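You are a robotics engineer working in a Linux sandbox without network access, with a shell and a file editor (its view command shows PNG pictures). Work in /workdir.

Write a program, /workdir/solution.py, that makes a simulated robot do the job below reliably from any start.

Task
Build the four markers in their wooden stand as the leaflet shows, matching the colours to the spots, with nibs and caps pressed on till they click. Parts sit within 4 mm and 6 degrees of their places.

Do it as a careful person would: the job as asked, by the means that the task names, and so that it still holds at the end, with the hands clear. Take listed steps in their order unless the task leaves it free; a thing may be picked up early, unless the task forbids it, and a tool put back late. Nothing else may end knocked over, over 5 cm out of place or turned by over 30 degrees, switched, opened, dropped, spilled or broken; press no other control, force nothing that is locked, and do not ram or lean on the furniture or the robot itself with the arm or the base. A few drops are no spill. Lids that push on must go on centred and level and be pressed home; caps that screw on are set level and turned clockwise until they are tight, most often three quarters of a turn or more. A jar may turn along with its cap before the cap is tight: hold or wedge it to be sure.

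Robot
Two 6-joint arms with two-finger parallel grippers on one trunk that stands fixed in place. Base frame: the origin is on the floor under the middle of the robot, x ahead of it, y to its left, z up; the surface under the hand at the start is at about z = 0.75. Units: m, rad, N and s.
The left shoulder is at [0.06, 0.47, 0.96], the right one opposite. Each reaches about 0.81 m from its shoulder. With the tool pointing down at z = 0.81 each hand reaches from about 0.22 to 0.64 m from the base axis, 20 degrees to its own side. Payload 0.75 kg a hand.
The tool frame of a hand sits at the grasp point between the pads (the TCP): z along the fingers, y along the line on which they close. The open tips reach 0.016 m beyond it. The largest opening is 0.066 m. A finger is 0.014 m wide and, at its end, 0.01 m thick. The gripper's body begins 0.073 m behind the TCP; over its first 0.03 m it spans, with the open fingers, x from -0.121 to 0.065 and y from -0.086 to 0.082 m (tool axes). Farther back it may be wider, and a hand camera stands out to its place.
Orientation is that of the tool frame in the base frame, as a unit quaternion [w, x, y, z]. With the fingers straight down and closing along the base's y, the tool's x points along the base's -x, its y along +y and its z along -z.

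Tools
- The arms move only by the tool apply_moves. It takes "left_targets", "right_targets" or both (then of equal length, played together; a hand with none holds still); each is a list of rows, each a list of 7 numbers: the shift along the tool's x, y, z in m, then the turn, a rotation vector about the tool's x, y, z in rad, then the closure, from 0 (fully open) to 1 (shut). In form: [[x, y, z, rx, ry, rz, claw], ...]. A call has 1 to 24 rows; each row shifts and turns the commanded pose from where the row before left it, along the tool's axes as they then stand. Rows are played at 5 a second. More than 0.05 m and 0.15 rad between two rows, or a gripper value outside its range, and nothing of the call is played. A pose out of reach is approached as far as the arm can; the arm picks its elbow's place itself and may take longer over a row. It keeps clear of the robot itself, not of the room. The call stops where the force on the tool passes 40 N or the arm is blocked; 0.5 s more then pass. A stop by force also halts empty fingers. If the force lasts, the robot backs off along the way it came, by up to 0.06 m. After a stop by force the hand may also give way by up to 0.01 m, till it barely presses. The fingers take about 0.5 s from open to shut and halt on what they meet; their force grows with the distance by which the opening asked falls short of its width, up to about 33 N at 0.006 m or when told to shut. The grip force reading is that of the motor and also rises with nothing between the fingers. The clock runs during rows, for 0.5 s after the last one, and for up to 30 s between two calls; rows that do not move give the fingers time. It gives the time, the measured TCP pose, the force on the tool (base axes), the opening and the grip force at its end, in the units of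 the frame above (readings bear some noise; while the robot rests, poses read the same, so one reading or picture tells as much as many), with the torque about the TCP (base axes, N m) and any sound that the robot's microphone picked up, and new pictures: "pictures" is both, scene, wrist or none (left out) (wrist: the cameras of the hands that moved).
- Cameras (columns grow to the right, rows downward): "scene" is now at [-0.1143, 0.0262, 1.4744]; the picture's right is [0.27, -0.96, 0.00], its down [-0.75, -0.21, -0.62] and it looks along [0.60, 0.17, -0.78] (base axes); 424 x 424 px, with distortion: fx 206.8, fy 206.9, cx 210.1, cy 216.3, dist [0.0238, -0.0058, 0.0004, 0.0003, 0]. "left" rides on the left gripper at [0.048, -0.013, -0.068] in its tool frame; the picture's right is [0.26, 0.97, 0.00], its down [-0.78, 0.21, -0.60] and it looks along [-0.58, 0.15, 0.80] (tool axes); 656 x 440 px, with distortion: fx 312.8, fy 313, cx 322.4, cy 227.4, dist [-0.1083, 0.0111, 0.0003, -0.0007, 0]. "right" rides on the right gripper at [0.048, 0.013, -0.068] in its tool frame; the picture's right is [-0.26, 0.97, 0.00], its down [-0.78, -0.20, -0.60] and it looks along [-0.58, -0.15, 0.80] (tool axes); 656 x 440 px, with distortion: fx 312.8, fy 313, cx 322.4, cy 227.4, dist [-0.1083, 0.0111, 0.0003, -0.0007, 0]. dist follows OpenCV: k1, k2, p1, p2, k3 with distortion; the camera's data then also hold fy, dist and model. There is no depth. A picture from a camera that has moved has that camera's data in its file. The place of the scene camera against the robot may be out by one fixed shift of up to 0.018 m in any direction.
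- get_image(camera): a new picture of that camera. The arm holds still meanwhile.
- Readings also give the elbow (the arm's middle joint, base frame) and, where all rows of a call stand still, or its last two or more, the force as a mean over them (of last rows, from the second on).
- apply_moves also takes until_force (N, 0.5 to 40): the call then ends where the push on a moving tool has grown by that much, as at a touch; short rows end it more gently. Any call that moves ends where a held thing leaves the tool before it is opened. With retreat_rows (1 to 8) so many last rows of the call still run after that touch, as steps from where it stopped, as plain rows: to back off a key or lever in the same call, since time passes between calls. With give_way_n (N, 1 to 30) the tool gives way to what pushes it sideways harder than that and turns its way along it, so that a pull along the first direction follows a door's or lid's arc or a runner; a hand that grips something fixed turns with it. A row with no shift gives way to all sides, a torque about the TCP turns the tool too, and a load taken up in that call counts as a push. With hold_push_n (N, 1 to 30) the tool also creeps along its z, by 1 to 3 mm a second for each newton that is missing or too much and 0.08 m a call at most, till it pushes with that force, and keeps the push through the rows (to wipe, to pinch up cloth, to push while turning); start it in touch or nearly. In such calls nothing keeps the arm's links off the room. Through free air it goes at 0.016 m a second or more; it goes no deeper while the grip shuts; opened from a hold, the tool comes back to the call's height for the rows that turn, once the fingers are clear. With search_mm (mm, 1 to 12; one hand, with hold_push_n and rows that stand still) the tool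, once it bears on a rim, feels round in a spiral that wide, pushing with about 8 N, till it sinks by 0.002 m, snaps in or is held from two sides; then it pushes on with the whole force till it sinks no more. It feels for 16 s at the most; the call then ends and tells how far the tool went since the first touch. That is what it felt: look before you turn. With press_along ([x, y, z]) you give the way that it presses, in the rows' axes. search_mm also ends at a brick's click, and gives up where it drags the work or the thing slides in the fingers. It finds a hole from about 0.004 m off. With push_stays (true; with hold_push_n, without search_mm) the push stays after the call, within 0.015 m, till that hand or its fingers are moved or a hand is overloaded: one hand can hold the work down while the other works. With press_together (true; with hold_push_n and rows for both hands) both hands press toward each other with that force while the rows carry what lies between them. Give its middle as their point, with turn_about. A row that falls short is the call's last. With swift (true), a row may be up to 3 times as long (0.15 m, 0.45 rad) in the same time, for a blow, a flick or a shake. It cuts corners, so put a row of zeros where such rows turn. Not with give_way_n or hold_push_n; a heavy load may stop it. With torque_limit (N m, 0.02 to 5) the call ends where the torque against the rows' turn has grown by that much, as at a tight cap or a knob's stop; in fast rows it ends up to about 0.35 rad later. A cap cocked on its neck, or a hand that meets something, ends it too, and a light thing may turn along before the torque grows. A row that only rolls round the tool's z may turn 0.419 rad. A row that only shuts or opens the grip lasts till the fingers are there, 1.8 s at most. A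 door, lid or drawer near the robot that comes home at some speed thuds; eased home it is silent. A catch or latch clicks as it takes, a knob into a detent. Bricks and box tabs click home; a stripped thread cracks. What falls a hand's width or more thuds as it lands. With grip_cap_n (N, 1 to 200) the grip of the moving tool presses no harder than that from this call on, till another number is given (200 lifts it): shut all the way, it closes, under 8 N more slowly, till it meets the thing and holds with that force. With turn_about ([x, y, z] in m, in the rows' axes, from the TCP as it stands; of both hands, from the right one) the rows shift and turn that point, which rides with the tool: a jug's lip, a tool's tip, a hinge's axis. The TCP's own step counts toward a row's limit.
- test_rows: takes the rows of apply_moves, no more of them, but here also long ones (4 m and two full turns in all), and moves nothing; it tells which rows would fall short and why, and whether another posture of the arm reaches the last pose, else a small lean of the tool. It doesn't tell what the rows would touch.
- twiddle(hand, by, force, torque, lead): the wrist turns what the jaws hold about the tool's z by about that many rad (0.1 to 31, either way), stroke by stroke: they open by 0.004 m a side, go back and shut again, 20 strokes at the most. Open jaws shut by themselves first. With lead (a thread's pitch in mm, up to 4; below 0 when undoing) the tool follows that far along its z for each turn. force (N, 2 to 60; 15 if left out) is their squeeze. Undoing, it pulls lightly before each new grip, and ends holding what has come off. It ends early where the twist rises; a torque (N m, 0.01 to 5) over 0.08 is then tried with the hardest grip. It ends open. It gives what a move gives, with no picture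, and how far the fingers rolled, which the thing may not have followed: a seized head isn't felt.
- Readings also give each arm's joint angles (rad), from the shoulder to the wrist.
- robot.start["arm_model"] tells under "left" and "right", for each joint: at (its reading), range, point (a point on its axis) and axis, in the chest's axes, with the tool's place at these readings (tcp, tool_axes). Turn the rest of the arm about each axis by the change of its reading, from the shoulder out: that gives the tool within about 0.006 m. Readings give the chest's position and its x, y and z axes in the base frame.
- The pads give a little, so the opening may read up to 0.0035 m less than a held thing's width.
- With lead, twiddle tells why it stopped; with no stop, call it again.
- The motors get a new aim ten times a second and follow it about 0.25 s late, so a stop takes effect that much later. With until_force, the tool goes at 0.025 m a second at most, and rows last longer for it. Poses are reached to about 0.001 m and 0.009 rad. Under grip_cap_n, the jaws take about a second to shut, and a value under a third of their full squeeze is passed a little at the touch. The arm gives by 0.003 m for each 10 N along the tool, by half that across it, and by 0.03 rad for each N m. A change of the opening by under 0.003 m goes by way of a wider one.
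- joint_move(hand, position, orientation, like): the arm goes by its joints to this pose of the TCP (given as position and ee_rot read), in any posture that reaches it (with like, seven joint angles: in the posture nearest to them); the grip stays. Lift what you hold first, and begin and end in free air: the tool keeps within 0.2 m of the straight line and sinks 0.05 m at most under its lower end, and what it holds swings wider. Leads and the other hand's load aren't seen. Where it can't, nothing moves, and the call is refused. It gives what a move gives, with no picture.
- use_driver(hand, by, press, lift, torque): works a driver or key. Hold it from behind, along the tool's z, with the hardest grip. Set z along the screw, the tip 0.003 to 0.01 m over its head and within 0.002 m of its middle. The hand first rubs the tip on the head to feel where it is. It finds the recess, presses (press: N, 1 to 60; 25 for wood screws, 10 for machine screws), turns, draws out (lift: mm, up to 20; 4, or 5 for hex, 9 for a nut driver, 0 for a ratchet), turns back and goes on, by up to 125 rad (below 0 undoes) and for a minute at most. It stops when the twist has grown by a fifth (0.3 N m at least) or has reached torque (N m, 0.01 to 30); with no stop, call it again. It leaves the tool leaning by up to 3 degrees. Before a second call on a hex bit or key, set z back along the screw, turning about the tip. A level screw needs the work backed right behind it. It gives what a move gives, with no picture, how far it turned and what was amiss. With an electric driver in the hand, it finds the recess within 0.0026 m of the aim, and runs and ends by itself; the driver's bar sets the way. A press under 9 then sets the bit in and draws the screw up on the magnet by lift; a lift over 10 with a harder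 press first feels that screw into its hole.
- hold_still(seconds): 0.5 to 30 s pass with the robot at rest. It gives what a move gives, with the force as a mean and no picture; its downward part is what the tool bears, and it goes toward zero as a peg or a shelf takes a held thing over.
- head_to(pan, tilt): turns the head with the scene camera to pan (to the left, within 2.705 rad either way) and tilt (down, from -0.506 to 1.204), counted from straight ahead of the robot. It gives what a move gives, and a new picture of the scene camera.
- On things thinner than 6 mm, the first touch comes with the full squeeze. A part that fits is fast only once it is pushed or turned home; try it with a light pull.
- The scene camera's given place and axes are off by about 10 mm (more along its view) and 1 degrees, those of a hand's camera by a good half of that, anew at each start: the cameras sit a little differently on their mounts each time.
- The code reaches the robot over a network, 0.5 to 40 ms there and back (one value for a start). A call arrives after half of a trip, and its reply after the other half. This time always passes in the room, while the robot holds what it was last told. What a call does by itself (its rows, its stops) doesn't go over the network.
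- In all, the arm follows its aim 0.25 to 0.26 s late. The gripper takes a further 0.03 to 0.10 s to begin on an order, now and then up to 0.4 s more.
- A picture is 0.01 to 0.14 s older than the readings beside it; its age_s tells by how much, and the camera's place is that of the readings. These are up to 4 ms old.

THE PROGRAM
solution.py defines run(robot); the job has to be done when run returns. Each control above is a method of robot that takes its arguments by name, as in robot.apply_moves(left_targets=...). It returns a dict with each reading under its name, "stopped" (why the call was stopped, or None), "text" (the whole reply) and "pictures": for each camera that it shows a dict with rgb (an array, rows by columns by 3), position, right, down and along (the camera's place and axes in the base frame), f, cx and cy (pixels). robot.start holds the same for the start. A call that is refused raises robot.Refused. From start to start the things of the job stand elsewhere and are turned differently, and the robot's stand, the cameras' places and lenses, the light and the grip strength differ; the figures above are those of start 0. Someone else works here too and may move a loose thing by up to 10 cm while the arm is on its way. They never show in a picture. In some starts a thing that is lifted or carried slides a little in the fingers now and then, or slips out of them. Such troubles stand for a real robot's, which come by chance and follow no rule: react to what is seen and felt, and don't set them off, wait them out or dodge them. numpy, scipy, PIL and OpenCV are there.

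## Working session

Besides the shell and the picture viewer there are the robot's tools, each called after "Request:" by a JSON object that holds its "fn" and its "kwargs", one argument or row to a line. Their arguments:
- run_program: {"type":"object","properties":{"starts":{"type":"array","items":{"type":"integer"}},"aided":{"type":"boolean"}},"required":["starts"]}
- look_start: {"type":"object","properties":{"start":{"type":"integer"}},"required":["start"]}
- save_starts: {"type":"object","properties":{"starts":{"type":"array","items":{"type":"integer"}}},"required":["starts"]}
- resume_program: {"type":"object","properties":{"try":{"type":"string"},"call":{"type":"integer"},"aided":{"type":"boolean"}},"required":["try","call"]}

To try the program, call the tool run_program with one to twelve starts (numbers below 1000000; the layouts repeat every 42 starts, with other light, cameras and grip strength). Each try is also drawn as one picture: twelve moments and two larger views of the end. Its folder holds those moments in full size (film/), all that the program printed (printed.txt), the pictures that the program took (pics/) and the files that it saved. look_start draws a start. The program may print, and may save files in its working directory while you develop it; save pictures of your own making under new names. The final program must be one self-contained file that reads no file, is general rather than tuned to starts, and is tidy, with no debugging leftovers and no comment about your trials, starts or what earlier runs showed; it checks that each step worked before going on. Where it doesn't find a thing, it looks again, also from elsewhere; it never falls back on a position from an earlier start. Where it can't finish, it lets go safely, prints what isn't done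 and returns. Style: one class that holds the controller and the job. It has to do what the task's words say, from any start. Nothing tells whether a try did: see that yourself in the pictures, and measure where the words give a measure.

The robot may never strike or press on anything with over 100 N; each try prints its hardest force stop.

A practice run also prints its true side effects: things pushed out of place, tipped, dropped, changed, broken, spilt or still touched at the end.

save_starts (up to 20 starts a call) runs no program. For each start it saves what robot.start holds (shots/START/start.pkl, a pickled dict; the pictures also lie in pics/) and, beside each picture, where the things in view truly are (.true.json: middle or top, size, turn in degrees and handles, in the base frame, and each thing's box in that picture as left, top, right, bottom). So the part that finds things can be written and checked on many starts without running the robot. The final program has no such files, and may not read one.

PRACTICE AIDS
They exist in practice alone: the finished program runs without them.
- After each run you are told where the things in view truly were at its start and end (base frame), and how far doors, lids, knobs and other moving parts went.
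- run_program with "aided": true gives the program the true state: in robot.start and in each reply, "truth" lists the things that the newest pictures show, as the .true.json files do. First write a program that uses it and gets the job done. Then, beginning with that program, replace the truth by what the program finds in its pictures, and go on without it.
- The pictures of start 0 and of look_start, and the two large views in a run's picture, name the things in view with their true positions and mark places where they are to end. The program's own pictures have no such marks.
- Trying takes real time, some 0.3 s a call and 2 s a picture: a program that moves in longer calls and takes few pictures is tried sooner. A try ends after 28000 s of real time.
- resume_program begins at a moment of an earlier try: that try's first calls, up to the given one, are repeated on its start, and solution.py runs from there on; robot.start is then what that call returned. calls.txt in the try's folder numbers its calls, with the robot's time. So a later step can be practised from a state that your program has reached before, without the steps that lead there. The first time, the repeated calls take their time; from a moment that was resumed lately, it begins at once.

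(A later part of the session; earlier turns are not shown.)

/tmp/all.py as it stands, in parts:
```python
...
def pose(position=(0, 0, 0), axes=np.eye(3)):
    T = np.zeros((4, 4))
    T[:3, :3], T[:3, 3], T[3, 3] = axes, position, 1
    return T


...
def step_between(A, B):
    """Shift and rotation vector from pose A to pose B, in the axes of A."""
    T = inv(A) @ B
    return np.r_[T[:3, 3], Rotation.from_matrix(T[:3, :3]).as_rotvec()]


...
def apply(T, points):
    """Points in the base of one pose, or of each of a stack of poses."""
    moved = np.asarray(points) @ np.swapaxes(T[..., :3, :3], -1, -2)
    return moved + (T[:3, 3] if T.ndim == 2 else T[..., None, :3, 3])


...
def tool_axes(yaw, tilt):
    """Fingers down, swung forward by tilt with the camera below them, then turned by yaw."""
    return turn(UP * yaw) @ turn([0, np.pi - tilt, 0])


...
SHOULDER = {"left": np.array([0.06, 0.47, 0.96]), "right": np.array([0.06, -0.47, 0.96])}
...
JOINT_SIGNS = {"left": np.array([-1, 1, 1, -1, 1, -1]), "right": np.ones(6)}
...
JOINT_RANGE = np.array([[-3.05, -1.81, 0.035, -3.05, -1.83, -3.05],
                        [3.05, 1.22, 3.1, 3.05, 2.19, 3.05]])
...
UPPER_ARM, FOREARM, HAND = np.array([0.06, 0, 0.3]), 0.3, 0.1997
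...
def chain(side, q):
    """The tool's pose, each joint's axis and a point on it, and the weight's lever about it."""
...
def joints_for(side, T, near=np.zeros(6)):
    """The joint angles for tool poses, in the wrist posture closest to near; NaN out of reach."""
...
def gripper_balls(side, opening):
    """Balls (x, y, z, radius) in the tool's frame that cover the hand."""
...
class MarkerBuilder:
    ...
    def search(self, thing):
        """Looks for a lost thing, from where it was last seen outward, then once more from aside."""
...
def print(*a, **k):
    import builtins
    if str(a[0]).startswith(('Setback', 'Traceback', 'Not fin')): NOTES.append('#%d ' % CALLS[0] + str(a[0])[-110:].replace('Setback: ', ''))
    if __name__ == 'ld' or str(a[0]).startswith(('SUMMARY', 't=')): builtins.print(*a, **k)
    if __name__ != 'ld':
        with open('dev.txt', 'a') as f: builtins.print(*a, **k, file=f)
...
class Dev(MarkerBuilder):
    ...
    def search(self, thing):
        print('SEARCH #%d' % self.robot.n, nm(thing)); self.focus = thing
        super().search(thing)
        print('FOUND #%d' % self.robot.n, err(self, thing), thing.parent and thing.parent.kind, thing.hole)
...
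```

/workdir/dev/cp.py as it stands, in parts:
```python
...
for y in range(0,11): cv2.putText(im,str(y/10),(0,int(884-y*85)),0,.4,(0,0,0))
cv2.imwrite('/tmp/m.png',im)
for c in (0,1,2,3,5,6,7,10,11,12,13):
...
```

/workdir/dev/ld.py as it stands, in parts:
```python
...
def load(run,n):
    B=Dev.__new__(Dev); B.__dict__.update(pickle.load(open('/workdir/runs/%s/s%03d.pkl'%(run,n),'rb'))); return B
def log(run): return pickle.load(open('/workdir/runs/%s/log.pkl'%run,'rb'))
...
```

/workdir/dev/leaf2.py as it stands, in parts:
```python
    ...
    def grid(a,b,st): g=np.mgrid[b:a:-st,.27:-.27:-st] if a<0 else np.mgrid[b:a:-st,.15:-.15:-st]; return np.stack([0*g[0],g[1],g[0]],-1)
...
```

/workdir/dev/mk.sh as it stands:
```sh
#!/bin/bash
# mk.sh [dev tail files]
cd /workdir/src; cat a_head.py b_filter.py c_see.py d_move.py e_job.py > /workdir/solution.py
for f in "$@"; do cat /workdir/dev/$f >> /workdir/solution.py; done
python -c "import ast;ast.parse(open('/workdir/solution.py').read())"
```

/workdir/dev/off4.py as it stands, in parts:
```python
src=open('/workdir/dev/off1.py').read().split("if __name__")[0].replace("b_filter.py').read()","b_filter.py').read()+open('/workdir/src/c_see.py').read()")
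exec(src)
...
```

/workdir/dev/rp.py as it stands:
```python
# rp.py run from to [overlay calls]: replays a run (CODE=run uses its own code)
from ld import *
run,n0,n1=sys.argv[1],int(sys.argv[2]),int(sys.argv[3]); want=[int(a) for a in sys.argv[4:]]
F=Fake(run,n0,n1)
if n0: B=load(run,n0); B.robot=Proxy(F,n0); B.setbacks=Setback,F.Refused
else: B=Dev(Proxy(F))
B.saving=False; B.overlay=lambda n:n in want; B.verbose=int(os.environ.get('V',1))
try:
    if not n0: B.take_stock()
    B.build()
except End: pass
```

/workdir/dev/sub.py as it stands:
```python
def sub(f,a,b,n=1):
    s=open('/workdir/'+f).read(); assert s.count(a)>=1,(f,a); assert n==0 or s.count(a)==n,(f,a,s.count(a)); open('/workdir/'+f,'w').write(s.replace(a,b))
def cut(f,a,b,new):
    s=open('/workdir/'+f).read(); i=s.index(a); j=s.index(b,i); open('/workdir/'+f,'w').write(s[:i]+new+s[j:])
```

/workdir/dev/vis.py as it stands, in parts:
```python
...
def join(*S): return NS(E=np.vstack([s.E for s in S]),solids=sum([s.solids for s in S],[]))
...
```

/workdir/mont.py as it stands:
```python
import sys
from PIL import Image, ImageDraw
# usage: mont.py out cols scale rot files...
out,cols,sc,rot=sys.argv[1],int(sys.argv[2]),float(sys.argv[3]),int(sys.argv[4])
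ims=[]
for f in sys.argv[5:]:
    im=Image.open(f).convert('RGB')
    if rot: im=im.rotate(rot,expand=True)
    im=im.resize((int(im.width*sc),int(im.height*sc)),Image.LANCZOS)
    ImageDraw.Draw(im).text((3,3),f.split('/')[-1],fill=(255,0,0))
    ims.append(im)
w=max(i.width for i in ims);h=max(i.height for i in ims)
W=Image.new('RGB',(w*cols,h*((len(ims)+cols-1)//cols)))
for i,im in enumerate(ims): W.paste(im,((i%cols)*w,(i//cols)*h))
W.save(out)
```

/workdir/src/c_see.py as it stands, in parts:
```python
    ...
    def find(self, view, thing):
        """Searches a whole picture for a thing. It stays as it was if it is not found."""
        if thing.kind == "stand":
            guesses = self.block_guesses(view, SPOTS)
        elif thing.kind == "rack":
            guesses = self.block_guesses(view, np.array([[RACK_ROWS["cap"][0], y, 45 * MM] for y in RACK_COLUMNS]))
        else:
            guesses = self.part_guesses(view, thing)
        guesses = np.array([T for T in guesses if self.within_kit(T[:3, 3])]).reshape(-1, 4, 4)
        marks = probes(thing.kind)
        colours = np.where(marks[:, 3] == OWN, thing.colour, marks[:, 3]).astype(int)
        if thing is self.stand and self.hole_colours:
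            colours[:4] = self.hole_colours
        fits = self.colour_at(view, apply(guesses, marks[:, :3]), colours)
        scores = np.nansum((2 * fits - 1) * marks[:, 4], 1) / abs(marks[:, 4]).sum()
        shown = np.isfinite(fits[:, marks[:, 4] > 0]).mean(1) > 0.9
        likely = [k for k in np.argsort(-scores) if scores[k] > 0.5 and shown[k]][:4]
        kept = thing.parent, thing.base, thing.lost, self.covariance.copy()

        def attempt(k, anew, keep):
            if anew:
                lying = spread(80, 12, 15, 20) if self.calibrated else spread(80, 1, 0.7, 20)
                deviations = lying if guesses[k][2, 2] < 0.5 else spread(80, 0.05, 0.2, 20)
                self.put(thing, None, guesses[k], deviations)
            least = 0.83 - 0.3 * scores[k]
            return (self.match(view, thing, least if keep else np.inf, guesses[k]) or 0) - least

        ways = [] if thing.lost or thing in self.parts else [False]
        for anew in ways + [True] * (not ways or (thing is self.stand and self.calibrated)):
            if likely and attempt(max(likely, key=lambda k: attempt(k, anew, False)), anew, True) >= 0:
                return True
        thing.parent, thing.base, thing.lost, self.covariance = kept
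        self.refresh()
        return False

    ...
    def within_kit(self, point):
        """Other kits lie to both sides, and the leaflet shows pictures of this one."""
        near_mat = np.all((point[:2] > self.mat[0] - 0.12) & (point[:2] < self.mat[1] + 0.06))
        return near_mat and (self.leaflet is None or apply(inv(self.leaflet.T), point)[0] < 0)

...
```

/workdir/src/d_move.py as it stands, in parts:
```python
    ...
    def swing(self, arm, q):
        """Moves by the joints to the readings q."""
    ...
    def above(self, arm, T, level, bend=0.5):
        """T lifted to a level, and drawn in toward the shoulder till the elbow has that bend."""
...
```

```bash
cd /workdir/dev; grep -n -E "MOVE|Setback|reach|refused|LOWER" ../runs/027_start141/dev.txt | cut -c1-210 | head -50; head -32 ../runs/027_start207/dev.txt | cut -c1-150
```

```text
11:MOVE #45 blbarr left tilt 60 h 64 drop 0 hole 3 merit 1.09 t=52
20:  LOWER #73 est miss [-0.1 -0.4]
24:   #77 None ["left hand out of reach, approached as far as the arm can: row 3 (row 3: the arm would meet the robot's body; short by 0.003 m and 0.0 rad)"]
25:Setback: the left arm fell short
27:MOVE #80 blbarr left tilt 58 h 65 drop 0 hole 3 merit 1.53 t=108
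33:  LOWER #94 est miss [-0.6 -1.1]
37:   #98 None ["left hand out of reach, approached as far as the arm can: row 4 (row 4: the arm would meet the robot's body; short by 0.003 m and 0.0 rad)"]
38:Setback: the left arm fell short
40:MOVE #101 blbarr left tilt 58 h 65 drop 0 hole 3 merit 1.53 t=136
47:  LOWER #118 est miss [-0.3 0.7]
51:   #122 None ["left hand out of reach, approached as far as the arm can: row 5 (row 5: the arm would meet the robot's body; short by 0.003 m and 0.0 rad)"]
52:Setback: the left arm fell short
54:MOVE #125 blbarr left tilt 58 h 66 drop 0 hole None merit 1.72 t=170
60:  LOWER #141 est miss [-0.8 0.1]
63:MOVE #147 blbarr left tilt 20 h 72 drop 0 hole 3 merit 1.92 t=199
74:  LOWER #184 est miss [0.5 -0.5]
79:MOVE #192 pubarr left tilt 60 h 52 drop 0 hole 1 merit 1.05 t=258
88:  LOWER #222 est miss [-0.3 -1.0]
93:MOVE #230 grbarr left tilt 70 h 51 drop 0 hole 2 merit 0.90 t=314
102:  LOWER #262 est miss [1.1 -0.9]
104:   #264 None ["left hand out of reach, approached as far as the arm can: row 3 (row 3: the arm would meet the robot's body; short by 0.003 m and 0.0 rad)"]
105:Setback: the left arm fell short
107:MOVE #267 grbarr left tilt 70 h 50 drop 0 hole 2 merit 1.41 t=375
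114:  LOWER #283 est miss [0.8 -0.4]
116:   #285 None ["left hand out of reach, approached as far as the arm can: row 2 (row 2: the arm would meet the robot's body; short by 0.003 m and 0.0 rad)"]
117:Setback: the left arm fell short
119:MOVE #288 grbarr left tilt 70 h 50 drop 0 hole 2 merit 1.41 t=406
125:  LOWER #301 est miss [0.9 -0.9]
127:   #303 None ["left hand out of reach, approached as far as the arm can: row 2 (row 2: the arm would meet the robot's body; short by 0.003 m and 0.0 rad)"]
128:Setback: the left arm fell short
130:MOVE #306 grbarr left tilt 70 h 50 drop 0 hole None merit 1.70 t=434
137:  LOWER #324 est miss [0.5 -0.1]
140:MOVE #330 grbarr left tilt 20 h 72 drop 0 hole 2 merit 1.91 t=468
149:  LOWER #359 est miss [1.1 -0.8]
154:MOVE #367 orbarr left tilt 70 h 51 drop 0 hole 0 merit 0.84 t=522
163:  LOWER #399 est miss [0.9 -0.3]
168:MOVE #407 grcart left tilt 25 h 87 drop 18 hole 2 merit 1.84 t=580
178:  LOWER #438 est miss [0.4 0.4]
186:MOVE #449 orcart left tilt 25 h 87 drop 18 hole 0 merit 1.83 t=640
196:  LOWER #477 est miss [0.5 -0.7]
204:MOVE #488 blcart left tilt 25 h 87 drop 18 hole 3 merit 1.79 t=691
214:  LOWER #522 est miss [-0.2 0.3]
222:MOVE #533 pucart left tilt 35 h 87 drop 18 hole 1 merit 1.65 t=756
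232:  LOWER #567 est miss [0.0 0.6]
240:MOVE #578 nib left tilt 45 h 26 drop 0 hole 2 merit 0.78 t=824
249:  LOWER #616 est miss [0.4 -0.9]
254:MOVE #623 nib right tilt 45 h 26 drop 0 hole 3 merit 0.79 t=898
263:  LOWER #655 est miss [0.8 -0.0]
269:MOVE #663 nib left tilt 45 h 26 drop 0 hole 0 merit 0.77 t=962
278:  LOWER #694 est miss [-0.2 -0.0]
 #8 look r jump[0.0 2.7 -1.1] RY S? n12 miss []  
 #11 look r jump[0.2 -1.7 -0.8] RY S? n12 miss []  
 #15 look r jump[-1.9 3.2 1.2] RY SY n12 miss []  stan e[-41.1 -13.9 0.0] z0 t0
 #20 look l jump[0.0 0.0 0.0] R? S? n0 miss []  stan e[-41.1 -13.9 0.0] z0 t0
 #23 look l jump[0.0 0.0 0.0] R? S? n0 miss []  stan e[-41.1 -13.9 0.0] z0 t0
 #26 look l jump[0.0 0.0 0.0] R? S? n0 miss []  stan e[-41.1 -13.9 0.0] z0 t0
 #29 look l jump[0.0 0.0 0.0] R? S? n0 miss []  stan e[-41.1 -13.9 0.0] z0 t0
 #32 look l jump[0.0 0.0 0.0] R? S? n0 miss []  stan e[-41.1 -13.9 0.0] z0 t0
 #35 look l jump[0.0 0.0 0.0] R? S? n0 miss []  stan e[-41.1 -13.9 0.0] z0 t0
 #38 look l jump[0.0 0.0 0.0] R? S? n0 miss []  stan e[-41.1 -13.9 0.0] z0 t0
 #41 look l jump[0.0 0.0 0.0] R? S? n0 miss []  stan e[-41.1 -13.9 0.0] z0 t0
 #44 look l jump[0.0 0.0 0.0] R? S? n0 miss []  stan e[-41.1 -13.9 0.0] z0 t0
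Setback: a part of the kit was not found
 #52 look r jump[-0.2 2.8 -0.8] RY S? n12 miss []  
 #55 look r jump[0.3 -1.1 -0.2] RY S? n12 miss []  
 #59 look r jump[-0.8 0.5 0.5] RY SY n12 miss []  stan e[-0.4 0.8 -0.0] z0 t0
 #64 look l jump[0.0 0.0 0.0] R? S? n0 miss []  stan e[-0.4 0.8 -0.0] z0 t0
 #67 look l jump[0.0 0.0 0.0] R? S? n0 miss []  stan e[-0.4 0.8 -0.0] z0 t0
 #70 look l jump[0.0 0.0 0.0] R? S? n0 miss []  stan e[-0.4 0.8 -0.0] z0 t0
 #73 look l jump[0.0 0.0 0.0] R? S? n0 miss []  stan e[-0.4 0.8 -0.0] z0 t0
 #76 look l jump[0.0 0.0 0.0] R? S? n0 miss []  stan e[-0.4 0.8 -0.0] z0 t0
 #79 look l jump[0.0 0.0 0.0] R? S? n0 miss []  stan e[-0.4 0.8 -0.0] z0 t0
 #82 look l jump[0.0 0.0 0.0] R? S? n0 miss []  stan e[-0.4 0.8 -0.0] z0 t0
 #85 look l jump[0.0 0.0 0.0] R? S? n0 miss []  stan e[-0.4 0.8 -0.0] z0 t0
 #88 look l jump[0.0 0.0 0.0] R? S? n0 miss []  stan e[-0.4 0.8 -0.0] z0 t0
Setback: a part of the kit was not found
 #96 look r jump[-0.3 2.7 -1.0] RY S? n12 miss []  
 #99 look r jump[-1.0 -0.7 -0.5] RY S? n12 miss []  
 #103 look r jump[-1.3 1.3 0.6] RY SY n12 miss []  stan e[-3.1 3.0 -0.0] z0 t0
 #108 look l jump[4.6 -1.8 -3.3] R? SY n5 miss ['orcart', 'grcart']  stan e[0.8 1.2 -0.1] z0 t0
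 #112 look l jump[-0.1 -1.2 1.8] RY SY n4 miss []  stan e[4.9 -2.2 -0.1] z0 t0
 #116 look l jump[0.7 -0.1 -1.1] RY SY n4 miss []  stan e[5.5 -2.6 -0.1] z0 t0
```

```bash
cd /workdir/dev; cat > q9.py <<'E'
# when did things move while not held? q9.py run
from ld import *
for run in sys.argv[1:]:
    last=None; out=[]
    for n,nm_,k,m in log(run):
        if nm_=='refused' or not m.get('truth'): continue
        t=[t for t in m['truth'] if t['name']=='marker stand']
        if not t: continue
        c=np.r_[np.array(t[0]['centre'])*1000,t[0]['yaw']]
        if last is None: last=c
        if abs(c-last).max()>1.6: out.append('#%d %s'%(n,np.round(c-last).astype(int).tolist())); last=c
    print(run,' '.join(out))
E
python q9.py 027_start141 027_start207 023_start164 023_start165 023_start174; cat q3.py
```

```text
027_start141 #76 [1, -3, 0, 0] #95 [2, -2, 0, 1] #99 [2, -1, 0, 0] #121 [-1, -2, 0, 0] #123 [0, -2, 0, 0] #226 [0, -2, 0, 0] #265 [2, -1, 0, 0]
027_start207 #270 [2, -1, 0, 0]
023_start164 #215 [1, -2, 0, 0]
023_start165 #215 [1, -3, 0, 0]
023_start174 
from ld import *
L=log(sys.argv[1]); a,b=int(sys.argv[2]),int(sys.argv[3])
np.set_printoptions(formatter={'float':'{:.1f}'.format})
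for n,name,k,m in L:
    if a<=n<=b and name not in('get_image','refused','head_to','start'):
        side=k.get('hand') or [a for a in k if 'targets' in a][0][:-8]
        rows=np.array(k.get(side+'_targets',[[0]*7]))
        R=Rotation.from_quat(np.roll(m[side+'_ee_rot'],-1))
        print(n,name[:5],side[0],'t',m.get('t'),np.array(m[side+'_position'])*1000,'cmd',R.apply(rows[:,:3].sum(0))*1000,'F',m.get(side+'_force'),'w %.1f'%(m[side+'_width']*1000),np.round(np.delete(m[side+'_joint angles'],2),2).tolist(),len(rows),m.get('heard') or '',m.get('stopped') or '')
```

```bash
cd /workdir/dev; python - <<'E'
from ld import *
np.set_printoptions(formatter={'float':'{:.0f}'.format})
for n,name,k,m in log('027_start141'):
    if n in (76,77,98,122,263,264,285,399,400,401,402,223,224,225) and name=='apply_moves':
        q=np.delete(m['left_joint angles'],2)*JOINT_SIGNS['left']; c=chain('left',q)
        print(n,np.round(q,2).tolist(),'tcp',c.T[:3,3]*1000,'wrist',c.points[4]*1000,'elbow',c.points[2]*1000,'motor',apply(c.T,[-.11,0,-.116])*1000, 'reach' in m['text'])
E
CODE=027_start207 V=3 python rp.py 027_start207 0 68 59 64 67 2>&1 | grep -E "stan|look" | cut -c1-120 | tail -40; python ../mont.py /tmp/m.jpg 2 0.6 0 /tmp/o059.jpg /tmp/o064.jpg /tmp/o067.jpg
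```

```text
76 [-1.39, 0.32, 2.4, -1.42, -0.87, 0.5] tcp [271 154 845] wrist [110 200 953] elbow [87 322 1226] motor [235 165 1000] False
77 [-1.39, 0.32, 2.4, -1.41, -0.87, 0.49] tcp [272 154 846] wrist [110 200 953] elbow [87 321 1226] motor [235 165 1001] True
98 [-1.38, 0.32, 2.39, -1.41, -0.87, 0.5] tcp [276 153 845] wrist [113 198 952] elbow [89 320 1225] motor [238 164 1000] True
122 [-1.38, 0.33, 2.38, -1.41, -0.88, 0.5] tcp [275 149 845] wrist [112 195 951] elbow [89 318 1224] motor [237 161 1000] True
223 [-1.16, 0.25, 2.69, -1.03, -0.88, 0.2] tcp [300 252 834] wrist [138 293 942] elbow [113 349 1236] motor [264 262 989] False
224 [-1.16, 0.31, 2.68, -0.99, -0.91, 0.14] tcp [300 252 823] wrist [138 293 931] elbow [120 334 1228] motor [264 262 978] False
225 [-1.16, 0.35, 2.68, -0.97, -0.93, 0.1] tcp [300 251 816] wrist [137 293 923] elbow [124 324 1221] motor [264 262 971] False
263 [-1.37, 0.48, 2.51, -1.21, -1.16, 0.16] tcp [289 196 832] wrist [106 237 901] elbow [98 281 1198] motor [220 211 976] False
264 [-1.37, 0.5, 2.51, -1.2, -1.16, 0.14] tcp [289 196 829] wrist [106 237 898] elbow [98 278 1195] motor [220 211 972] True
285 [-1.38, 0.5, 2.51, -1.21, -1.17, 0.14] tcp [289 197 829] wrist [106 237 897] elbow [98 278 1195] motor [219 212 972] True
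400 [0.05, 0.56, 2.26, 1.91, -1.33, -0.3] tcp [327 301 831] wrist [364 486 896] elbow [271 481 1181] motor [339 374 973] False
401 [0.05, 0.61, 2.25, 1.9, -1.32, -0.26] tcp [327 301 819] wrist [363 486 884] elbow [280 482 1172] motor [339 374 961] False
402 [0.06, 0.63, 2.24, 1.9, -1.32, -0.25] tcp [327 302 812] wrist [364 487 877] elbow [285 483 1167] motor [339 375 954] False
      match stan least inf True None
      match stan least inf True 0.0
      match stan least 0.62 True 0.0
 #41 look l jump[0.0 0.0 0.0] R? S? n0 miss []  stan e[-41.1 -13.9 0.0] z0 t0
      match stan least inf True None
      match stan least inf True None
      match stan least inf True None
      match stan least inf True 0.32
      match stan least 0.63 True 0.32
 #44 look l jump[0.0 0.0 0.0] R? S? n0 miss []  stan e[-41.1 -13.9 0.0] z0 t0
      match stan least inf True 0.34
      match stan least inf True 0.33
      match stan least inf True 0.25
      match stan least inf True 0.24
      match stan least 0.65 True 0.34
 #52 look r jump[-0.2 2.8 -0.8] RY S? n12 miss []  
      match stan least inf True 0.33
      match stan least inf True 0.33
      match stan least inf True 0.32
      match stan least inf True 0.3
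      match stan least 0.65 True 0.33
 #55 look r jump[0.3 -1.1 -0.2] RY S? n12 miss []  
      match stan least inf True 0.58
      match stan least inf True 0.58
      match stan least inf True 0.58
      match stan least inf True 0.61
      match stan least 0.61 True 0.61
 #59 look r jump[-0.8 0.5 0.5] RY SY n12 miss []  stan e[-0.4 0.8 -0.0] z0 t0
      match stan least inf True 0.23
      match stan least inf True 0.2
      match stan least inf True 0.18
      match stan least inf True 0.4
      match stan least 0.60 True 0.4
 #64 look l jump[0.0 0.0 0.0] R? S? n0 miss []  stan e[-0.4 0.8 -0.0] z0 t0
      match stan least inf True None
      match stan least inf True None
      match stan least inf True None
      match stan least inf True 0.36
      match stan least 0.59 True 0.36
 #67 look l jump[0.0 0.0 0.0] R? S? n0 miss []  stan e[-0.4 0.8 -0.0] z0 t0
```

View /tmp/m.jpg

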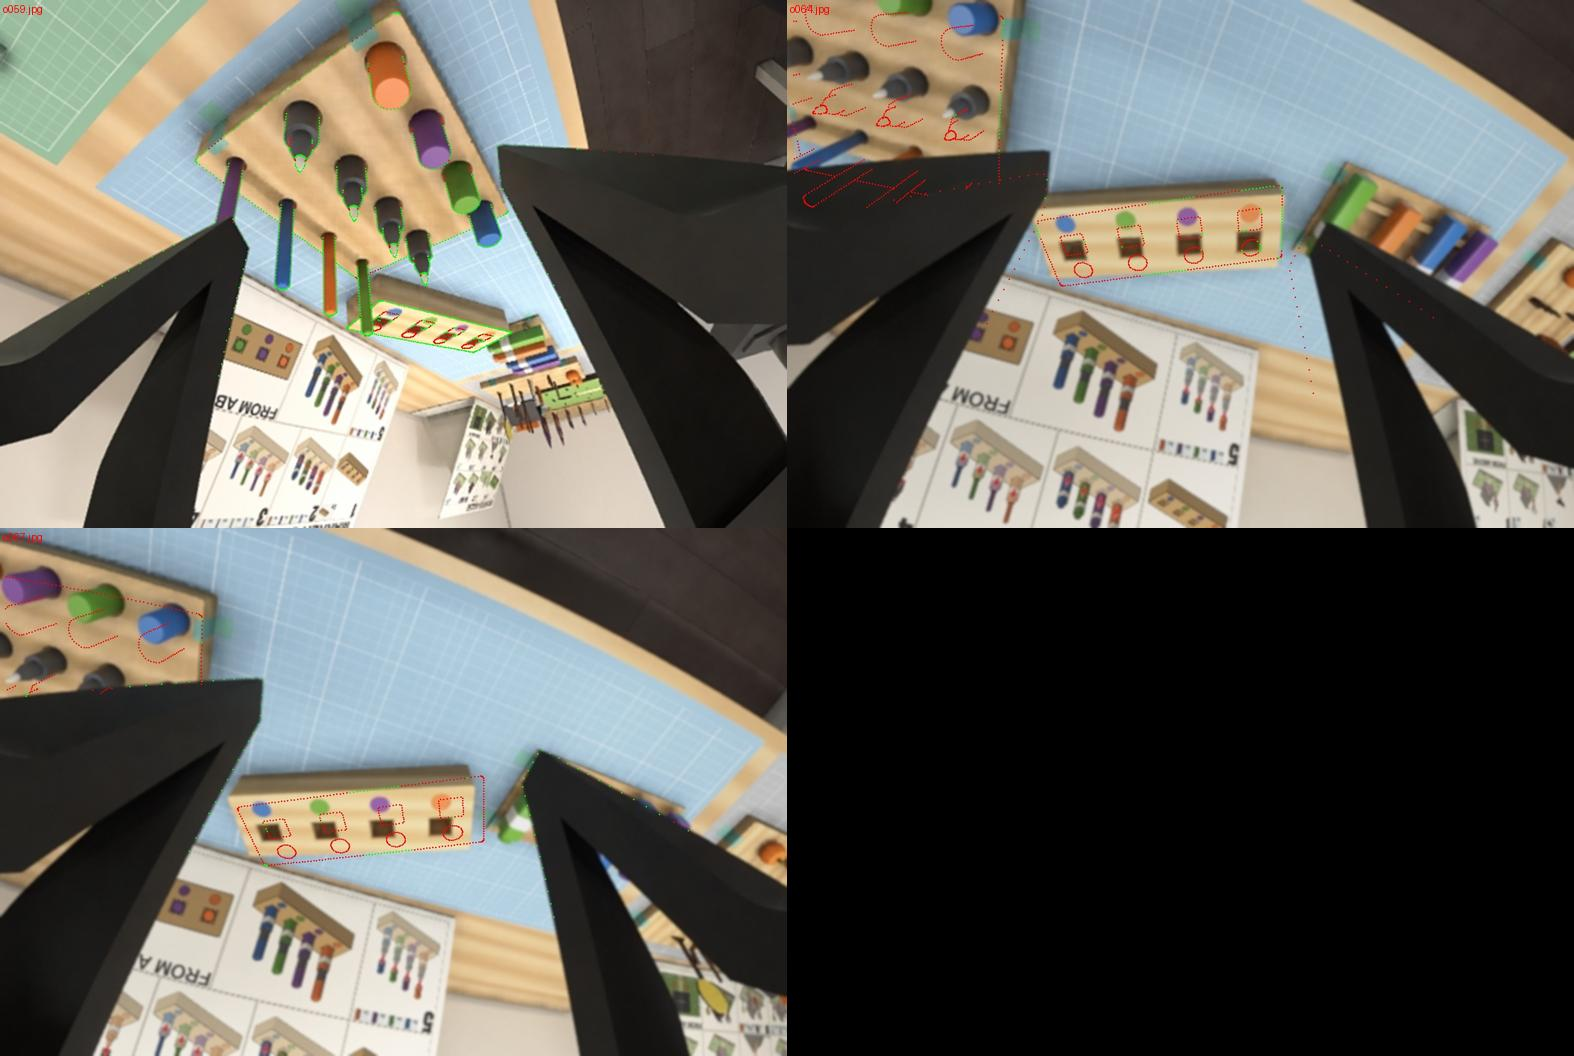

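```bash
cd /workdir/dev; python - <<'E'
from sub import *
sub('src/c_see.py','''        guesses = np.array([T for T in guesses if self.within_kit(T[:3, 3])]).reshape(-1, 4, 4)
''','''        guesses = np.array([T for T in guesses if self.within_kit(T[:3, 3])]).reshape(-1, 4, 4)
        sights = view.camera.T[:3, 3] - guesses[:, :3, 3]
        guesses = guesses[sights[:, 2] > 0.9 * norm(sights[:, :2], axis=1)]
''')
sub('src/c_see.py','''(not ways or (thing is self.stand and self.calibrated))''','''(not ways or thing is self.stand)''')
E
cat > x5.py <<'E'
RESUME=None
def main(B):
    arm=B.arms[0]; out=[]
    B.swing(arm, joints_for(arm.side, B.above(arm, arm.T, 1.05)))
    rng=np.random.default_rng(0); R=B.robot.r
    for it in range(420):
        while 1:
            w=np.array([rng.uniform(-.05,.2),rng.uniform(-.1,.42),rng.uniform(.84,1.25)])
            ax=tool_axes(rng.uniform(-1.9,1.9),rng.uniform(0,1.4)); T=pose(w+HAND*ax[:,2],ax); q=joints_for('left',T)
            if T[0,3]>.12 and T[2,3]>.78 and not np.isnan(q).any() and q[2]>.5 and (q>JOINT_RANGE[0]+.1).all() and (q<JOINT_RANGE[1]-.1).all() and abs(q[4])>.2: break
        T0=pose([.12,0,0])@T; q0=joints_for('left',T0,q)
        if np.isnan(q0).any(): continue
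        Q=list(np.linspace(arm.command,q0,8))+[joints_for('left',pose([x,0,0])@T,q) for x in np.linspace(.12,0,17)[1:]]
        P=[chain('left',a).T for a in Q]
        rows=[[*step_between(A,C).tolist(),0] for A,C in zip(P,P[1:])]
        try: m=R.test_rows(left_targets=rows)
        except R.Refused as e: print('ref',e); continue
        out.append((np.array(Q),m['text']))
        if it<4: print('SUMMARY',m['text'][:500])
    pickle.dump(out,open('probe.pkl','wb'))
E
./mk.sh tail.py x5.py; ls ../runs | grep -E "^0(1|2)" | tr '\n' ' '
```

```text
010_start9 011_start0 012_start0 013_start0 014_start0 015_start0 016_start0 017_start0 018_start0 018_start1 018_start3 018_start5 019_start0 019_start1 021_start1 021_start15 021_start27 021_start32 021_start38 021_start43 021_start51 021_start6 022_start128 022_start132 023_start141 023_start164 023_start165 023_start174 024_start174 025_start174 026_start174 027_start141 027_start207 
```

Request:
{"fn": "run_program", "kwargs": {
  "starts": [141],
  "aided": true
}}

```text
start 141: the program ran to its end; ended at 12 s after 411 calls; force stops 0; side effects: none; picture: runs/028_start141/film.png
truly, at the start (base frame, m): marker stand middle [0.288, 0.229, 0.768], turned -104.0 degrees; orange marker barrel middle [0.362, 0.425, 0.775], turned -90.0 degrees; orange ink cartridge middle [0.42, -0.005, 0.802], turned -90.0 degrees; purple marker barrel middle [0.364, 0.516, 0.775], turned -84.0 degrees; purple ink cartridge middle [0.42, -0.105, 0.802], turned -90.0 degrees; green marker barrel middle [0.357, 0.383, 0.775], turned -94.0 degrees; green ink cartridge middle [0.42, 0.045, 0.802], turned -90.0 degrees; blue marker barrel middle [0.362, 0.475, 0.775], turned -90.0 degrees; blue ink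 cartridge middle [0.42, -0.055, 0.802], turned -90.0 degrees; marker nib middle [0.36, 0.045, 0.797], turned -90.0 degrees; orange round cap middle [0.3, -0.105, 0.789], turned -90.0 degrees; marker nib middle [0.36, -0.005, 0.797], turned -90.0 degrees; purple round cap middle [0.3, -0.055, 0.789], turned -90.0 degrees; marker nib middle [0.36, -0.055, 0.797], turned -90.0 degrees; green round cap middle [0.3, -0.005, 0.789], turned -90.0 degrees; marker nib middle [0.36, -0.105, 0.797], turned -90.0 degrees
truly, at the end (base frame, m): marker stand middle [0.288, 0.229, 0.768], turned -104.0 degrees; orange marker barrel middle [0.362, 0.425, 0.775], turned -90.0 degrees; orange ink cartridge middle [0.42, -0.005, 0.802], turned -90.0 degrees; purple marker barrel middle [0.364, 0.516, 0.775], turned -84.0 degrees; purple ink cartridge middle [0.42, -0.105, 0.802], turned -90.0 degrees; green marker barrel middle [0.357, 0.383, 0.775], turned -94.0 degrees; green ink cartridge middle [0.42, 0.045, 0.802], turned -90.0 degrees; blue marker barrel middle [0.362, 0.475, 0.775], turned -90.0 degrees; blue ink cartridge middle [0.42, -0.055, 0.802], turned -90.0 degrees; marker nib middle [0.36, 0.045, 0.797], turned -90.0 degrees; orange round cap middle [0.3, -0.105, 0.789], turned -90.0 degrees; marker nib middle [0.36, -0.005, 0.797], turned -90.0 degrees; purple round cap middle [0.3, -0.055, 0.789], turned -90.0 degrees; marker nib middle [0.36, -0.055, 0.797], turned -90.0 degrees; green round cap middle [0.3, -0.005, 0.789], turned -90.0 degrees; marker nib middle [0.36, -0.105, 0.797], turned -90.0 degrees
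SUMMARY left hand would fall short: row 5, 6, 7, 8, 9, 10, 11, 12, 13, 14, 15, 16, 17, 18, 19, 20, 21, 22, 23 (row 5: the arm can't take that pose from this posture; short by 0.02 m and 0.175 rad; another posture of the arm reaches the last pose)
SUMMARY left hand would fall short: row 5, 6, 7, 8, 9, 10, 11, 12, 13, 14, 15, 16, 17, 18, 19, 20, 21, 22, 23 (row 5: the arm would meet the other arm; short by 0.016 m and 0.035 rad; another posture of the arm reaches the last pose)
SUMMARY left hand would fall short: row 4, 5, 6, 7, 8, 9, 10, 11, 12, 13, 14, 15, 16, 17, 18, 19, 20, 21, 22, 23 (row 4: the arm would meet the other arm; short by 0.048 m and 0.175 rad; another posture of the arm reaches the last pose)
SUMMARY left hand would fall short: row 5, 6, 7, 8, 9, 10, 11, 12, 13, 14, 15, 16, 17, 18, 19, 20, 21, 22, 23 (row 5: the arm would meet the other arm; short by 0.054 m and 0.209 rad; another posture of the arm reaches the last pose)
SUMMARY []
t=1 calls=1 cpu=6
```

```bash
cd /workdir/dev; python - <<'E'
from ld import *
import re,collections
D=pickle.load(open('/workdir/runs/028_start141/probe.pkl','rb'))
L=log('028_start141'); print(L[0][3]['right_position'],L[0][3]['left_position'])
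c=collections.Counter()
for Q,t in D:
    m=re.search(r'\(row (\d+): ([^;]*)',t)
    c[(int(m[1])>8,m[2][:40]) if m else 'ok']+=1
print(c)
E
```

```text
[0.3535, 0.0105, 0.9701] [0.3545, 0.34, 1.0782]
Counter({(False, 'the arm would meet the other arm'): 153, 'ok': 151, (False, "the arm can't take that pose from this p"): 52, (True, "the arm would meet the robot's body"): 41, (False, "the arm would meet the robot's body"): 10, (True, 'joint 4, 6 at its end (1 is at the shoul'): 2, (True, 'the arm would meet the other arm'): 1})
```

```bash
cd /workdir/dev; python - <<'E'
from ld import *
import re
import matplotlib; matplotlib.use('Agg'); import matplotlib.pyplot as plt
D=pickle.load(open('/workdir/runs/028_start141/probe.pkl','rb'))
ok=[];bad=[]
for Q,t in D:
    m=re.search(r'\(row (\d+): ([^;]*)',t)
    if not m: ok+=list(Q[7:])
    elif int(m[1])>8 and 'body' in m[2]: k=int(m[1]); ok+=list(Q[7:k]); bad.append((Q[k]+Q[k-1])/2)
W=lambda Q:np.array([chain('left',q).points[4] for q in Q])*1000
a,b=W(ok),W(bad)
f,ax=plt.subplots(1,2,figsize=(13,6))
for x,(i,j) in zip(ax,((1,0),(2,0))):
    x.scatter(a[:,i],a[:,j],s=2,c=a[:,3-i],cmap='viridis'); s=x.scatter(b[:,i],b[:,j],s=70,marker='v',c=b[:,3-i],cmap='viridis',vmin=a[:,3-i].min(),vmax=a[:,3-i].max(),edgecolors='r'); plt.colorbar(s,ax=x); x.set_xlabel('xyz'[i]); x.set_ylabel('x'); x.grid()
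plt.tight_layout(); plt.savefig('/tmp/m.png',dpi=80)
E
```

```text
Traceback (most recent call last):
  File "<stdin>", line 3, in <module>
ModuleNotFoundError: No module named 'matplotlib'
```

View /tmp/m.png

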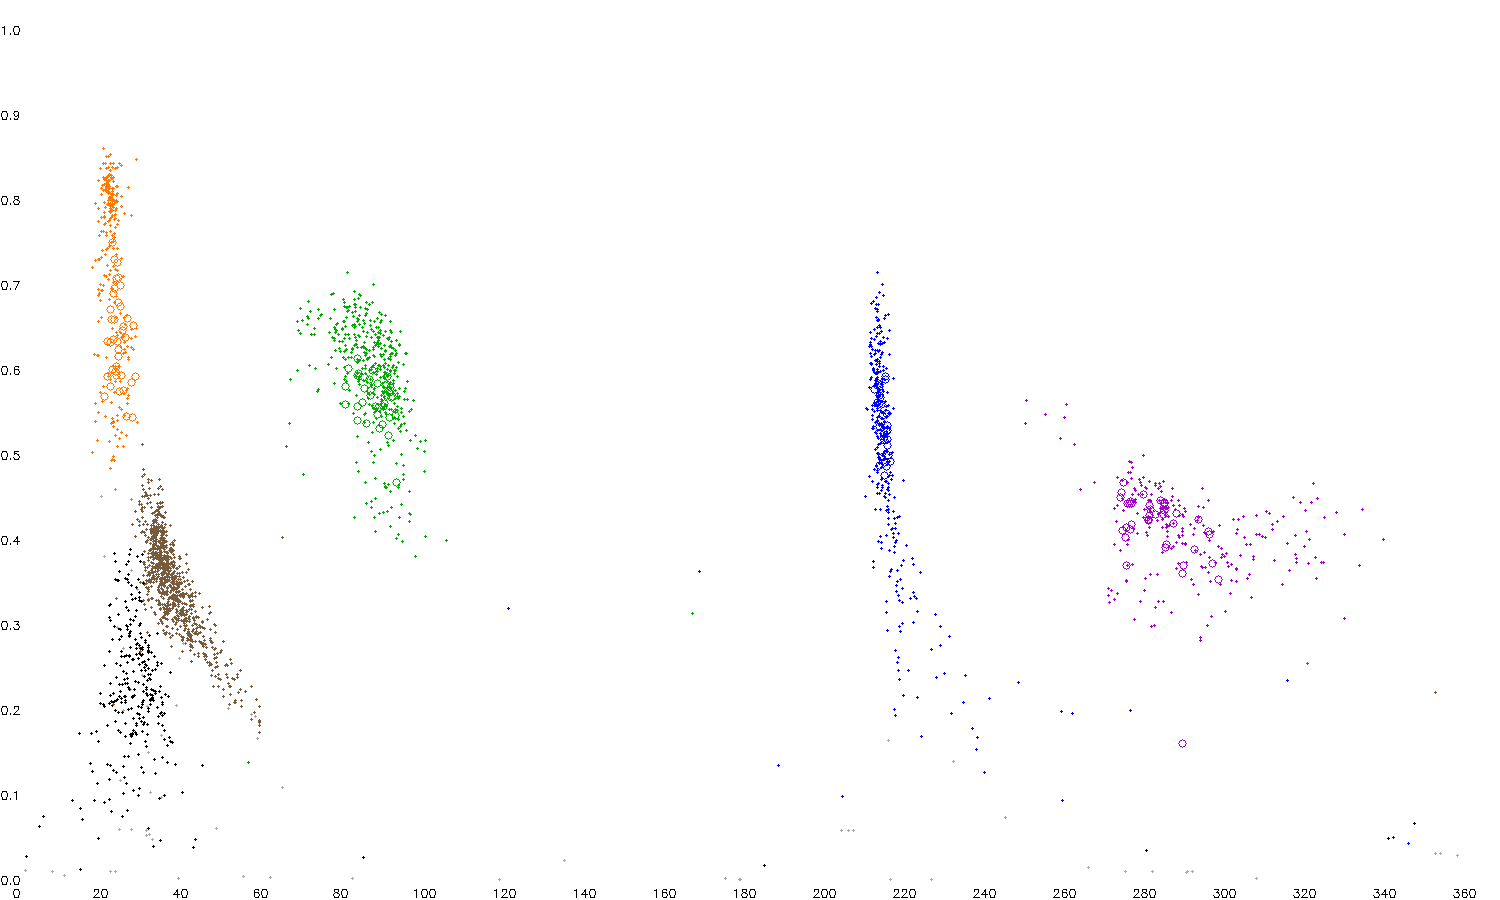

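```bash
cd /workdir/dev; python - <<'E'
from ld import *
import re
np.set_printoptions(formatter={'float':'{:.0f}'.format})
D=pickle.load(open('/workdir/runs/028_start141/probe.pkl','rb'))
ok=[];bad=[]
for Q,t in D:
    m=re.search(r'\(row (\d+): ([^;]*)',t)
    if not m: ok+=list(Q[7:])
    elif int(m[1])>8 and 'body' in m[2]: k=int(m[1]); ok+=list(Q[7:k]); bad.append((Q[k]+Q[k-1])/2)
W=lambda Q:np.array([chain('left',q).points[4] for q in Q])*1000
a,b=W(ok),W(bad)
print(' '.join(str(w) for w in b[np.argsort(b[:,1])]))
print('min ok x by y (cols) and z (rows)')
for z in range(840,1250,50):
    print(z,[int(a[m,0].min()) if (m:=(abs(a[:,1]-y-25)<25)&(abs(a[:,2]-z-25)<25)).any() else None for y in range(-100,420,50)])
E
```

```text
[89 87 998] [126 111 966] [173 123 896] [206 139 1048] [121 141 958] [190 144 988] [116 146 897] [187 153 1035] [229 155 1008] [151 159 908] [170 161 957] [233 173 970] [199 176 898] [94 181 961] [198 198 885] [197 204 1035] [152 216 1003] [134 241 1026] [239 250 865] [189 251 889] [239 263 985] [202 268 1031] [200 274 988] [267 297 940] [172 314 1052] [242 323 875] [136 337 930] [177 343 897] [241 344 999] [199 350 933] [132 360 1121] [137 362 1129] [169 363 920] [170 366 990] [131 372 1111] [195 377 945] [167 379 877] [54 382 1011] [174 385 1103] [108 397 1171] [143 410 1148]
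min ok x by y (cols) and z (rows)
840 [None, None, None, None, None, 201, None, 193, 245, 171, None]
890 [None, None, None, None, 119, 155, 164, 270, 139, 172, None]
940 [None, None, None, None, 93, -6, 28, 79, 19, 100, None]
990 [None, None, None, 93, 3, 86, -4, 100, 84, 57, None]
1040 [None, None, None, 35, 210, 66, 154, 19, 175, 87, None]
1090 [None, None, -13, 55, 95, 40, 49, 66, 127, 125, None]
1140 [None, 20, 38, 93, -7, 56, 95, 53, 10, 5, 146]
1190 [None, None, None, 44, -8, 50, 79, 65, 22, 52, 125]
1240 [None, None, None, None, None, 45, 166, 189, 118, None, 170]
```

```bash
cd /workdir/dev; python - <<'E'
from ld import *
import re,collections
np.set_printoptions(formatter={'float':'{:.0f}'.format})
D=pickle.load(open('/workdir/runs/028_start141/probe.pkl','rb'))
print(collections.Counter(t[:60] for Q,t in D if '(row' not in t))
n=0
for Q,t in D:
    m=re.search(r'\(row (\d+): ([^;]*)',t)
    if m and int(m[1])>8 and 'body' in m[2] and n<14:
        n+=1;k=int(m[1]); c=chain('left',Q[k]); print(k,np.round(Q[k],2).tolist(),'w',c.points[4]*1000,'tcp',c.T[:3,3]*1000,t[28:60],t[t.index('short by'):][:30])
for Q,t in D:
    c=chain('left',Q[-1]); w=c.points[4]
    if '(row' not in t and w[0]<.1 and w[2]<1: print('ok',np.round(Q[-1],2).tolist(),'w',w*1000,'tcp',c.T[:3,3]*1000)
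E
```

```text
Counter({'every row is in reach': 151})
13 [-1.16, 0.23, 2.02, 0.12, 0.97, -2.34] w [203 139 1048] tcp [214 162 850] row 13, 14, 15, 16, 17, 18, 19,  short by 0.004 m and 0.0 rad; 
18 [-0.84, 0.49, 2.73, -1.58, -1.15, -0.09] w [174 343 897] tcp [304 470 815] row 18, 19, 20, 21, 22, 23 (row  short by 0.005 m and 0.0 rad; 
18 [-1.11, 0.1, 2.28, 0.03, 0.66, -0.2] w [193 204 1035] tcp [205 188 837] row 18, 19, 20, 21, 22, 23 (row  short by 0.008 m and 0.0 rad; 
18 [-1.4, 0.41, 2.17, -0.7, -0.48, 0.43] w [118 141 958] tcp [203 -1 845] row 18, 19, 20, 21, 22, 23 (row  short by 0.01 m and 0.0 rad; n
20 [-1.2, 0.21, 2.11, 0.11, 0.61, -0.36] w [183 153 1035] tcp [209 119 840] row 20, 21, 22, 23 (row 20: the  short by 0.006 m and 0.0 rad; 
15 [-1.4, 0.44, 2.05, -0.93, -0.37, 0.66] w [122 111 966] tcp [204 -23 843] row 15, 16, 17, 18, 19, 20, 21,  short by 0.009 m and 0.0 rad; 
19 [-1.68, -0.49, 3.0, -1.84, -0.83, 0.86] w [50 382 1011] tcp [187 319 880] row 19, 20, 21, 22, 23 (row 19:  short by 0.007 m and 0.0 rad; 
16 [-1.26, 0.64, 2.03, -2.08, -1.24, 0.47] w [170 123 896] tcp [310 224 797] row 16, 17, 18, 19, 20, 21, 22,  short by 0.006 m and 0.0 rad; 
9 [-0.7, 0.36, 2.42, 1.4, -0.81, -0.45] w [263 297 940] tcp [226 143 819] row 9, 10, 11, 12, 13, 14, 15, 1 short by 0.004 m and 0.0 rad; 
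15 [-0.69, 0.6, 2.5, -2.09, -1.13, 0.04] w [238 323 875] tcp [272 498 786] row 15, 16, 17, 18, 19, 20, 21,  short by 0.009 m and 0.0 rad; 
22 [-1.14, 0.58, 2.19, -2.26, -1.31, 0.32] w [195 176 898] tcp [291 325 805] row 22, 23 (row 22: the arm woul short by 0.01 m and 0.0 rad; n
21 [-1.11, 0.6, 2.26, -0.24, -0.83, 0.07] w [194 199 885] tcp [303 57 796] row 21, 22, 23 (row 21: the arm  short by 0.008 m and 0.0 rad; 
20 [-1.02, -0.98, 2.57, 0.39, 1.7, -1.92] w [105 398 1171] tcp [153 462 988] row 20, 21, 22, 23 (row 20: the  short by 0.005 m and 0.0 rad; 
15 [-0.77, -0.11, 2.83, 0.9, 0.09, -1.08] w [166 366 990] tcp [226 327 804] row 15, 16, 17, 18, 19, 20, 21,  short by 0.005 m and 0.0 rad; 
ok [-1.46, 0.2, 2.72, -0.43, -0.98, 0.1] w [80 287 950] tcp [167 123 875]
ok [-1.5, 0.14, 2.55, -0.68, -0.9, 0.29] w [77 239 978] tcp [187 83 919]
ok [-1.84, 0.03, 2.83, -1.36, -1.17, 0.29] w [20 324 970] tcp [177 220 906]
ok [-1.71, 0.08, 2.57, -1.52, -0.77, 0.64] w [28 246 990] tcp [156 154 866]
ok [-1.4, -0.17, 2.83, -1.49, -1.11, 0.52] w [85 324 1000] tcp [269 301 927]
ok [-1.84, 0.09, 2.52, -2.17, -1.32, 0.51] w [-5 239 997] tcp [167 262 898]
ok [-1.47, 0.36, 2.15, -0.86, -0.46, 0.56] w [94 133 976] tcp [175 -12 865]
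ok [-1.8, 0.34, 2.33, -1.29, -1.24, 0.45] w [-7 186 955] tcp [152 71 920]
ok [-1.47, 0.18, 2.37, -1.89, -1.47, 0.59] w [87 191 997] tcp [271 248 945]
```

```bash
cd /workdir/dev; cat > body.py <<'E'
from ld import *
import re
np.set_printoptions(formatter={'float':'{:.0f}'.format})
D=pickle.load(open('/workdir/runs/028_start141/probe.pkl','rb'))
ok=[];bad=[]
for Q,t in D:
    m=re.search(r'\(row (\d+): ([^;]*)',t)
    if not m: ok+=[Q[-1]]
    elif int(m[1])>8 and 'body' in m[2]: k=int(m[1]); bad.append(Q[k-1])
bad+=[np.array([-1.39, 0.32, 2.4, -1.41, -0.87, 0.49]),np.array([-1.37, 0.5, 2.51, -1.2, -1.16, 0.14])]
balls=gripper_balls('left',.066)
def gaps(Q,X,Z):
    C=apply(np.array([chain('left',q).T for q in Q]),balls[:,:3])
    d=np.stack([C[...,0]-X,C[...,2]-Z],-1); g=norm(np.maximum(d,0),axis=-1)+np.minimum(d.max(-1),0)-balls[:,3]
    return g.min(1)*1000,g.argmin(1)
if __name__=='__main__':
    best=[]
    for X in np.arange(.1,.24,.01):
        for Z in np.arange(.74,.88,.01):
            g=gaps(bad,X,Z)[0]; best.append((np.percentile(g,65)-np.percentile(g,15),X,Z,np.median(g)))
    best.sort(); print(np.round(best[:5],2).tolist()); _,X,Z,_=best[0]
    g,k=gaps(bad,X,Z)
    for i in np.argsort(g): c=chain('left',bad[i]); print('%.0f'%g[i],balls[k[i],:3]*1000,'' if abs(g[i]-np.median(g))<15 else (c.points[4]*1000,c.T[:3,3]*1000),end='; ')
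    print('\nok',np.sort(gaps(ok,X,Z)[0])[:12])
E
python body.py
```

```text
[[7.59, 0.22, 0.87, -38.67], [7.59, 0.23, 0.88, -48.67], [7.7, 0.21, 0.86, -28.67], [7.7, 0.2, 0.85, -18.67], [7.72, 0.2, 0.86, -23.3]]
-48 [8 -66 -93] ; -48 [52 -14 -76] ; -45 [4 -38 11] ; -44 [52 -14 -76] ; -44 [52 -14 -76] ; -44 [8 66 -93] ; -44 [4 38 11] ; -43 [6 -40 -2] ; -43 [16 -48 -42] ; -43 [5 -39 5] ; -42 [8 66 -93] ; -41 [8 -46 -30] ; -41 [4 -38 11] ; -41 [8 -66 -93] ; -41 [16 48 -42] ; -41 [52 -14 -76] ; -41 [5 -39 5] ; -40 [8 46 -30] ; -40 [4 -38 11] ; -40 [-13 48 -42] ; -39 [0 0 -165] ; -39 [20 48 -55] ; -39 [0 0 -130] ; -39 [8 -66 -93] ; -38 [-10 46 -30] ; -38 [8 66 -93] ; -36 [4 38 11] ; -36 [8 -66 -93] ; -36 [0 0 -165] ; -35 [7 -43 -19] ; -35 [1 -48 -42] ; -33 [8 66 -93] ; -30 [8 66 -93] ; -30 [0 0 -130] ; -9 [4 38 11] (array([176, 314, 1052]), array([213, 403, 878])); -5 [4 38 11] (array([58, 382, 1011]), array([195, 319, 880])); -3 [8 44 -93] (array([173, 363, 920]), array([307, 504, 873])); 38 [4 38 11] (array([136, 360, 1121]), array([166, 382, 924])); 43 [4 38 11] (array([178, 385, 1103]), array([187, 484, 930])); 62 [4 38 11] (array([141, 362, 1129]), array([166, 446, 949])); 84 [4 38 11] (array([135, 372, 1111]), array([184, 505, 969])); 102 [4 38 11] (array([112, 398, 1171]), array([161, 462, 988])); 122 [4 38 11] (array([147, 410, 1148]), array([148, 552, 1007])); 
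ok [-37 -32 -31 -29 -29 -28 -23 -22 -21 -18 -15 -14]
```

```bash
cd /workdir/dev; python - <<'E'
from body import *
def sh(Q):
    C=apply(np.array([chain('left',q).T for q in Q]),balls[:,:3]); d=norm(C[...,:2]-SHOULDER['left'][:2],axis=-1)-balls[:,3]
    d=np.where(C[...,2]<1.06,d,9); k=d.argmin(1); return d.min(1)*1000,C[range(len(Q)),k]*1000
g=gaps(bad,.18,.83)[0]; d,c=sh(bad)
print(np.sort(g))
for i in np.flatnonzero(g>15): print('%.0f %.0f'%(g[i],d[i]),c[i])
d,c=sh(ok); print('ok',[(int(d[i]),c[i]) for i in np.argsort(d)[:8]])
E
```

```text
[-7 -5 -5 -4 -4 -3 -3 -3 -2 -2 -1 -1 -0 -0 -0 0 0 1 2 2 3 3 3 5 5 6 6 6 7 7 8 8 11 15 31 35 39 78 83 102 124 142 162]
35 52 [58 382 1011]
142 29 [98 458 1031]
83 41 [118 451 1014]
162 38 [99 499 1031]
15 119 [199 469 860]
39 116 [195 482 887]
78 48 [106 420 1014]
31 89 [138 394 963]
124 18 [97 461 1029]
102 30 [93 433 1036]
ok [(28, array([86, 429, 1030])), (33, array([81, 503, 1057])), (54, array([101, 420, 1057])), (55, array([100, 420, 1059])), (56, array([118, 437, 1043])), (57, array([137, 467, 1034])), (57, array([78, 398, 1044])), (69, array([100, 372, 987]))]
```

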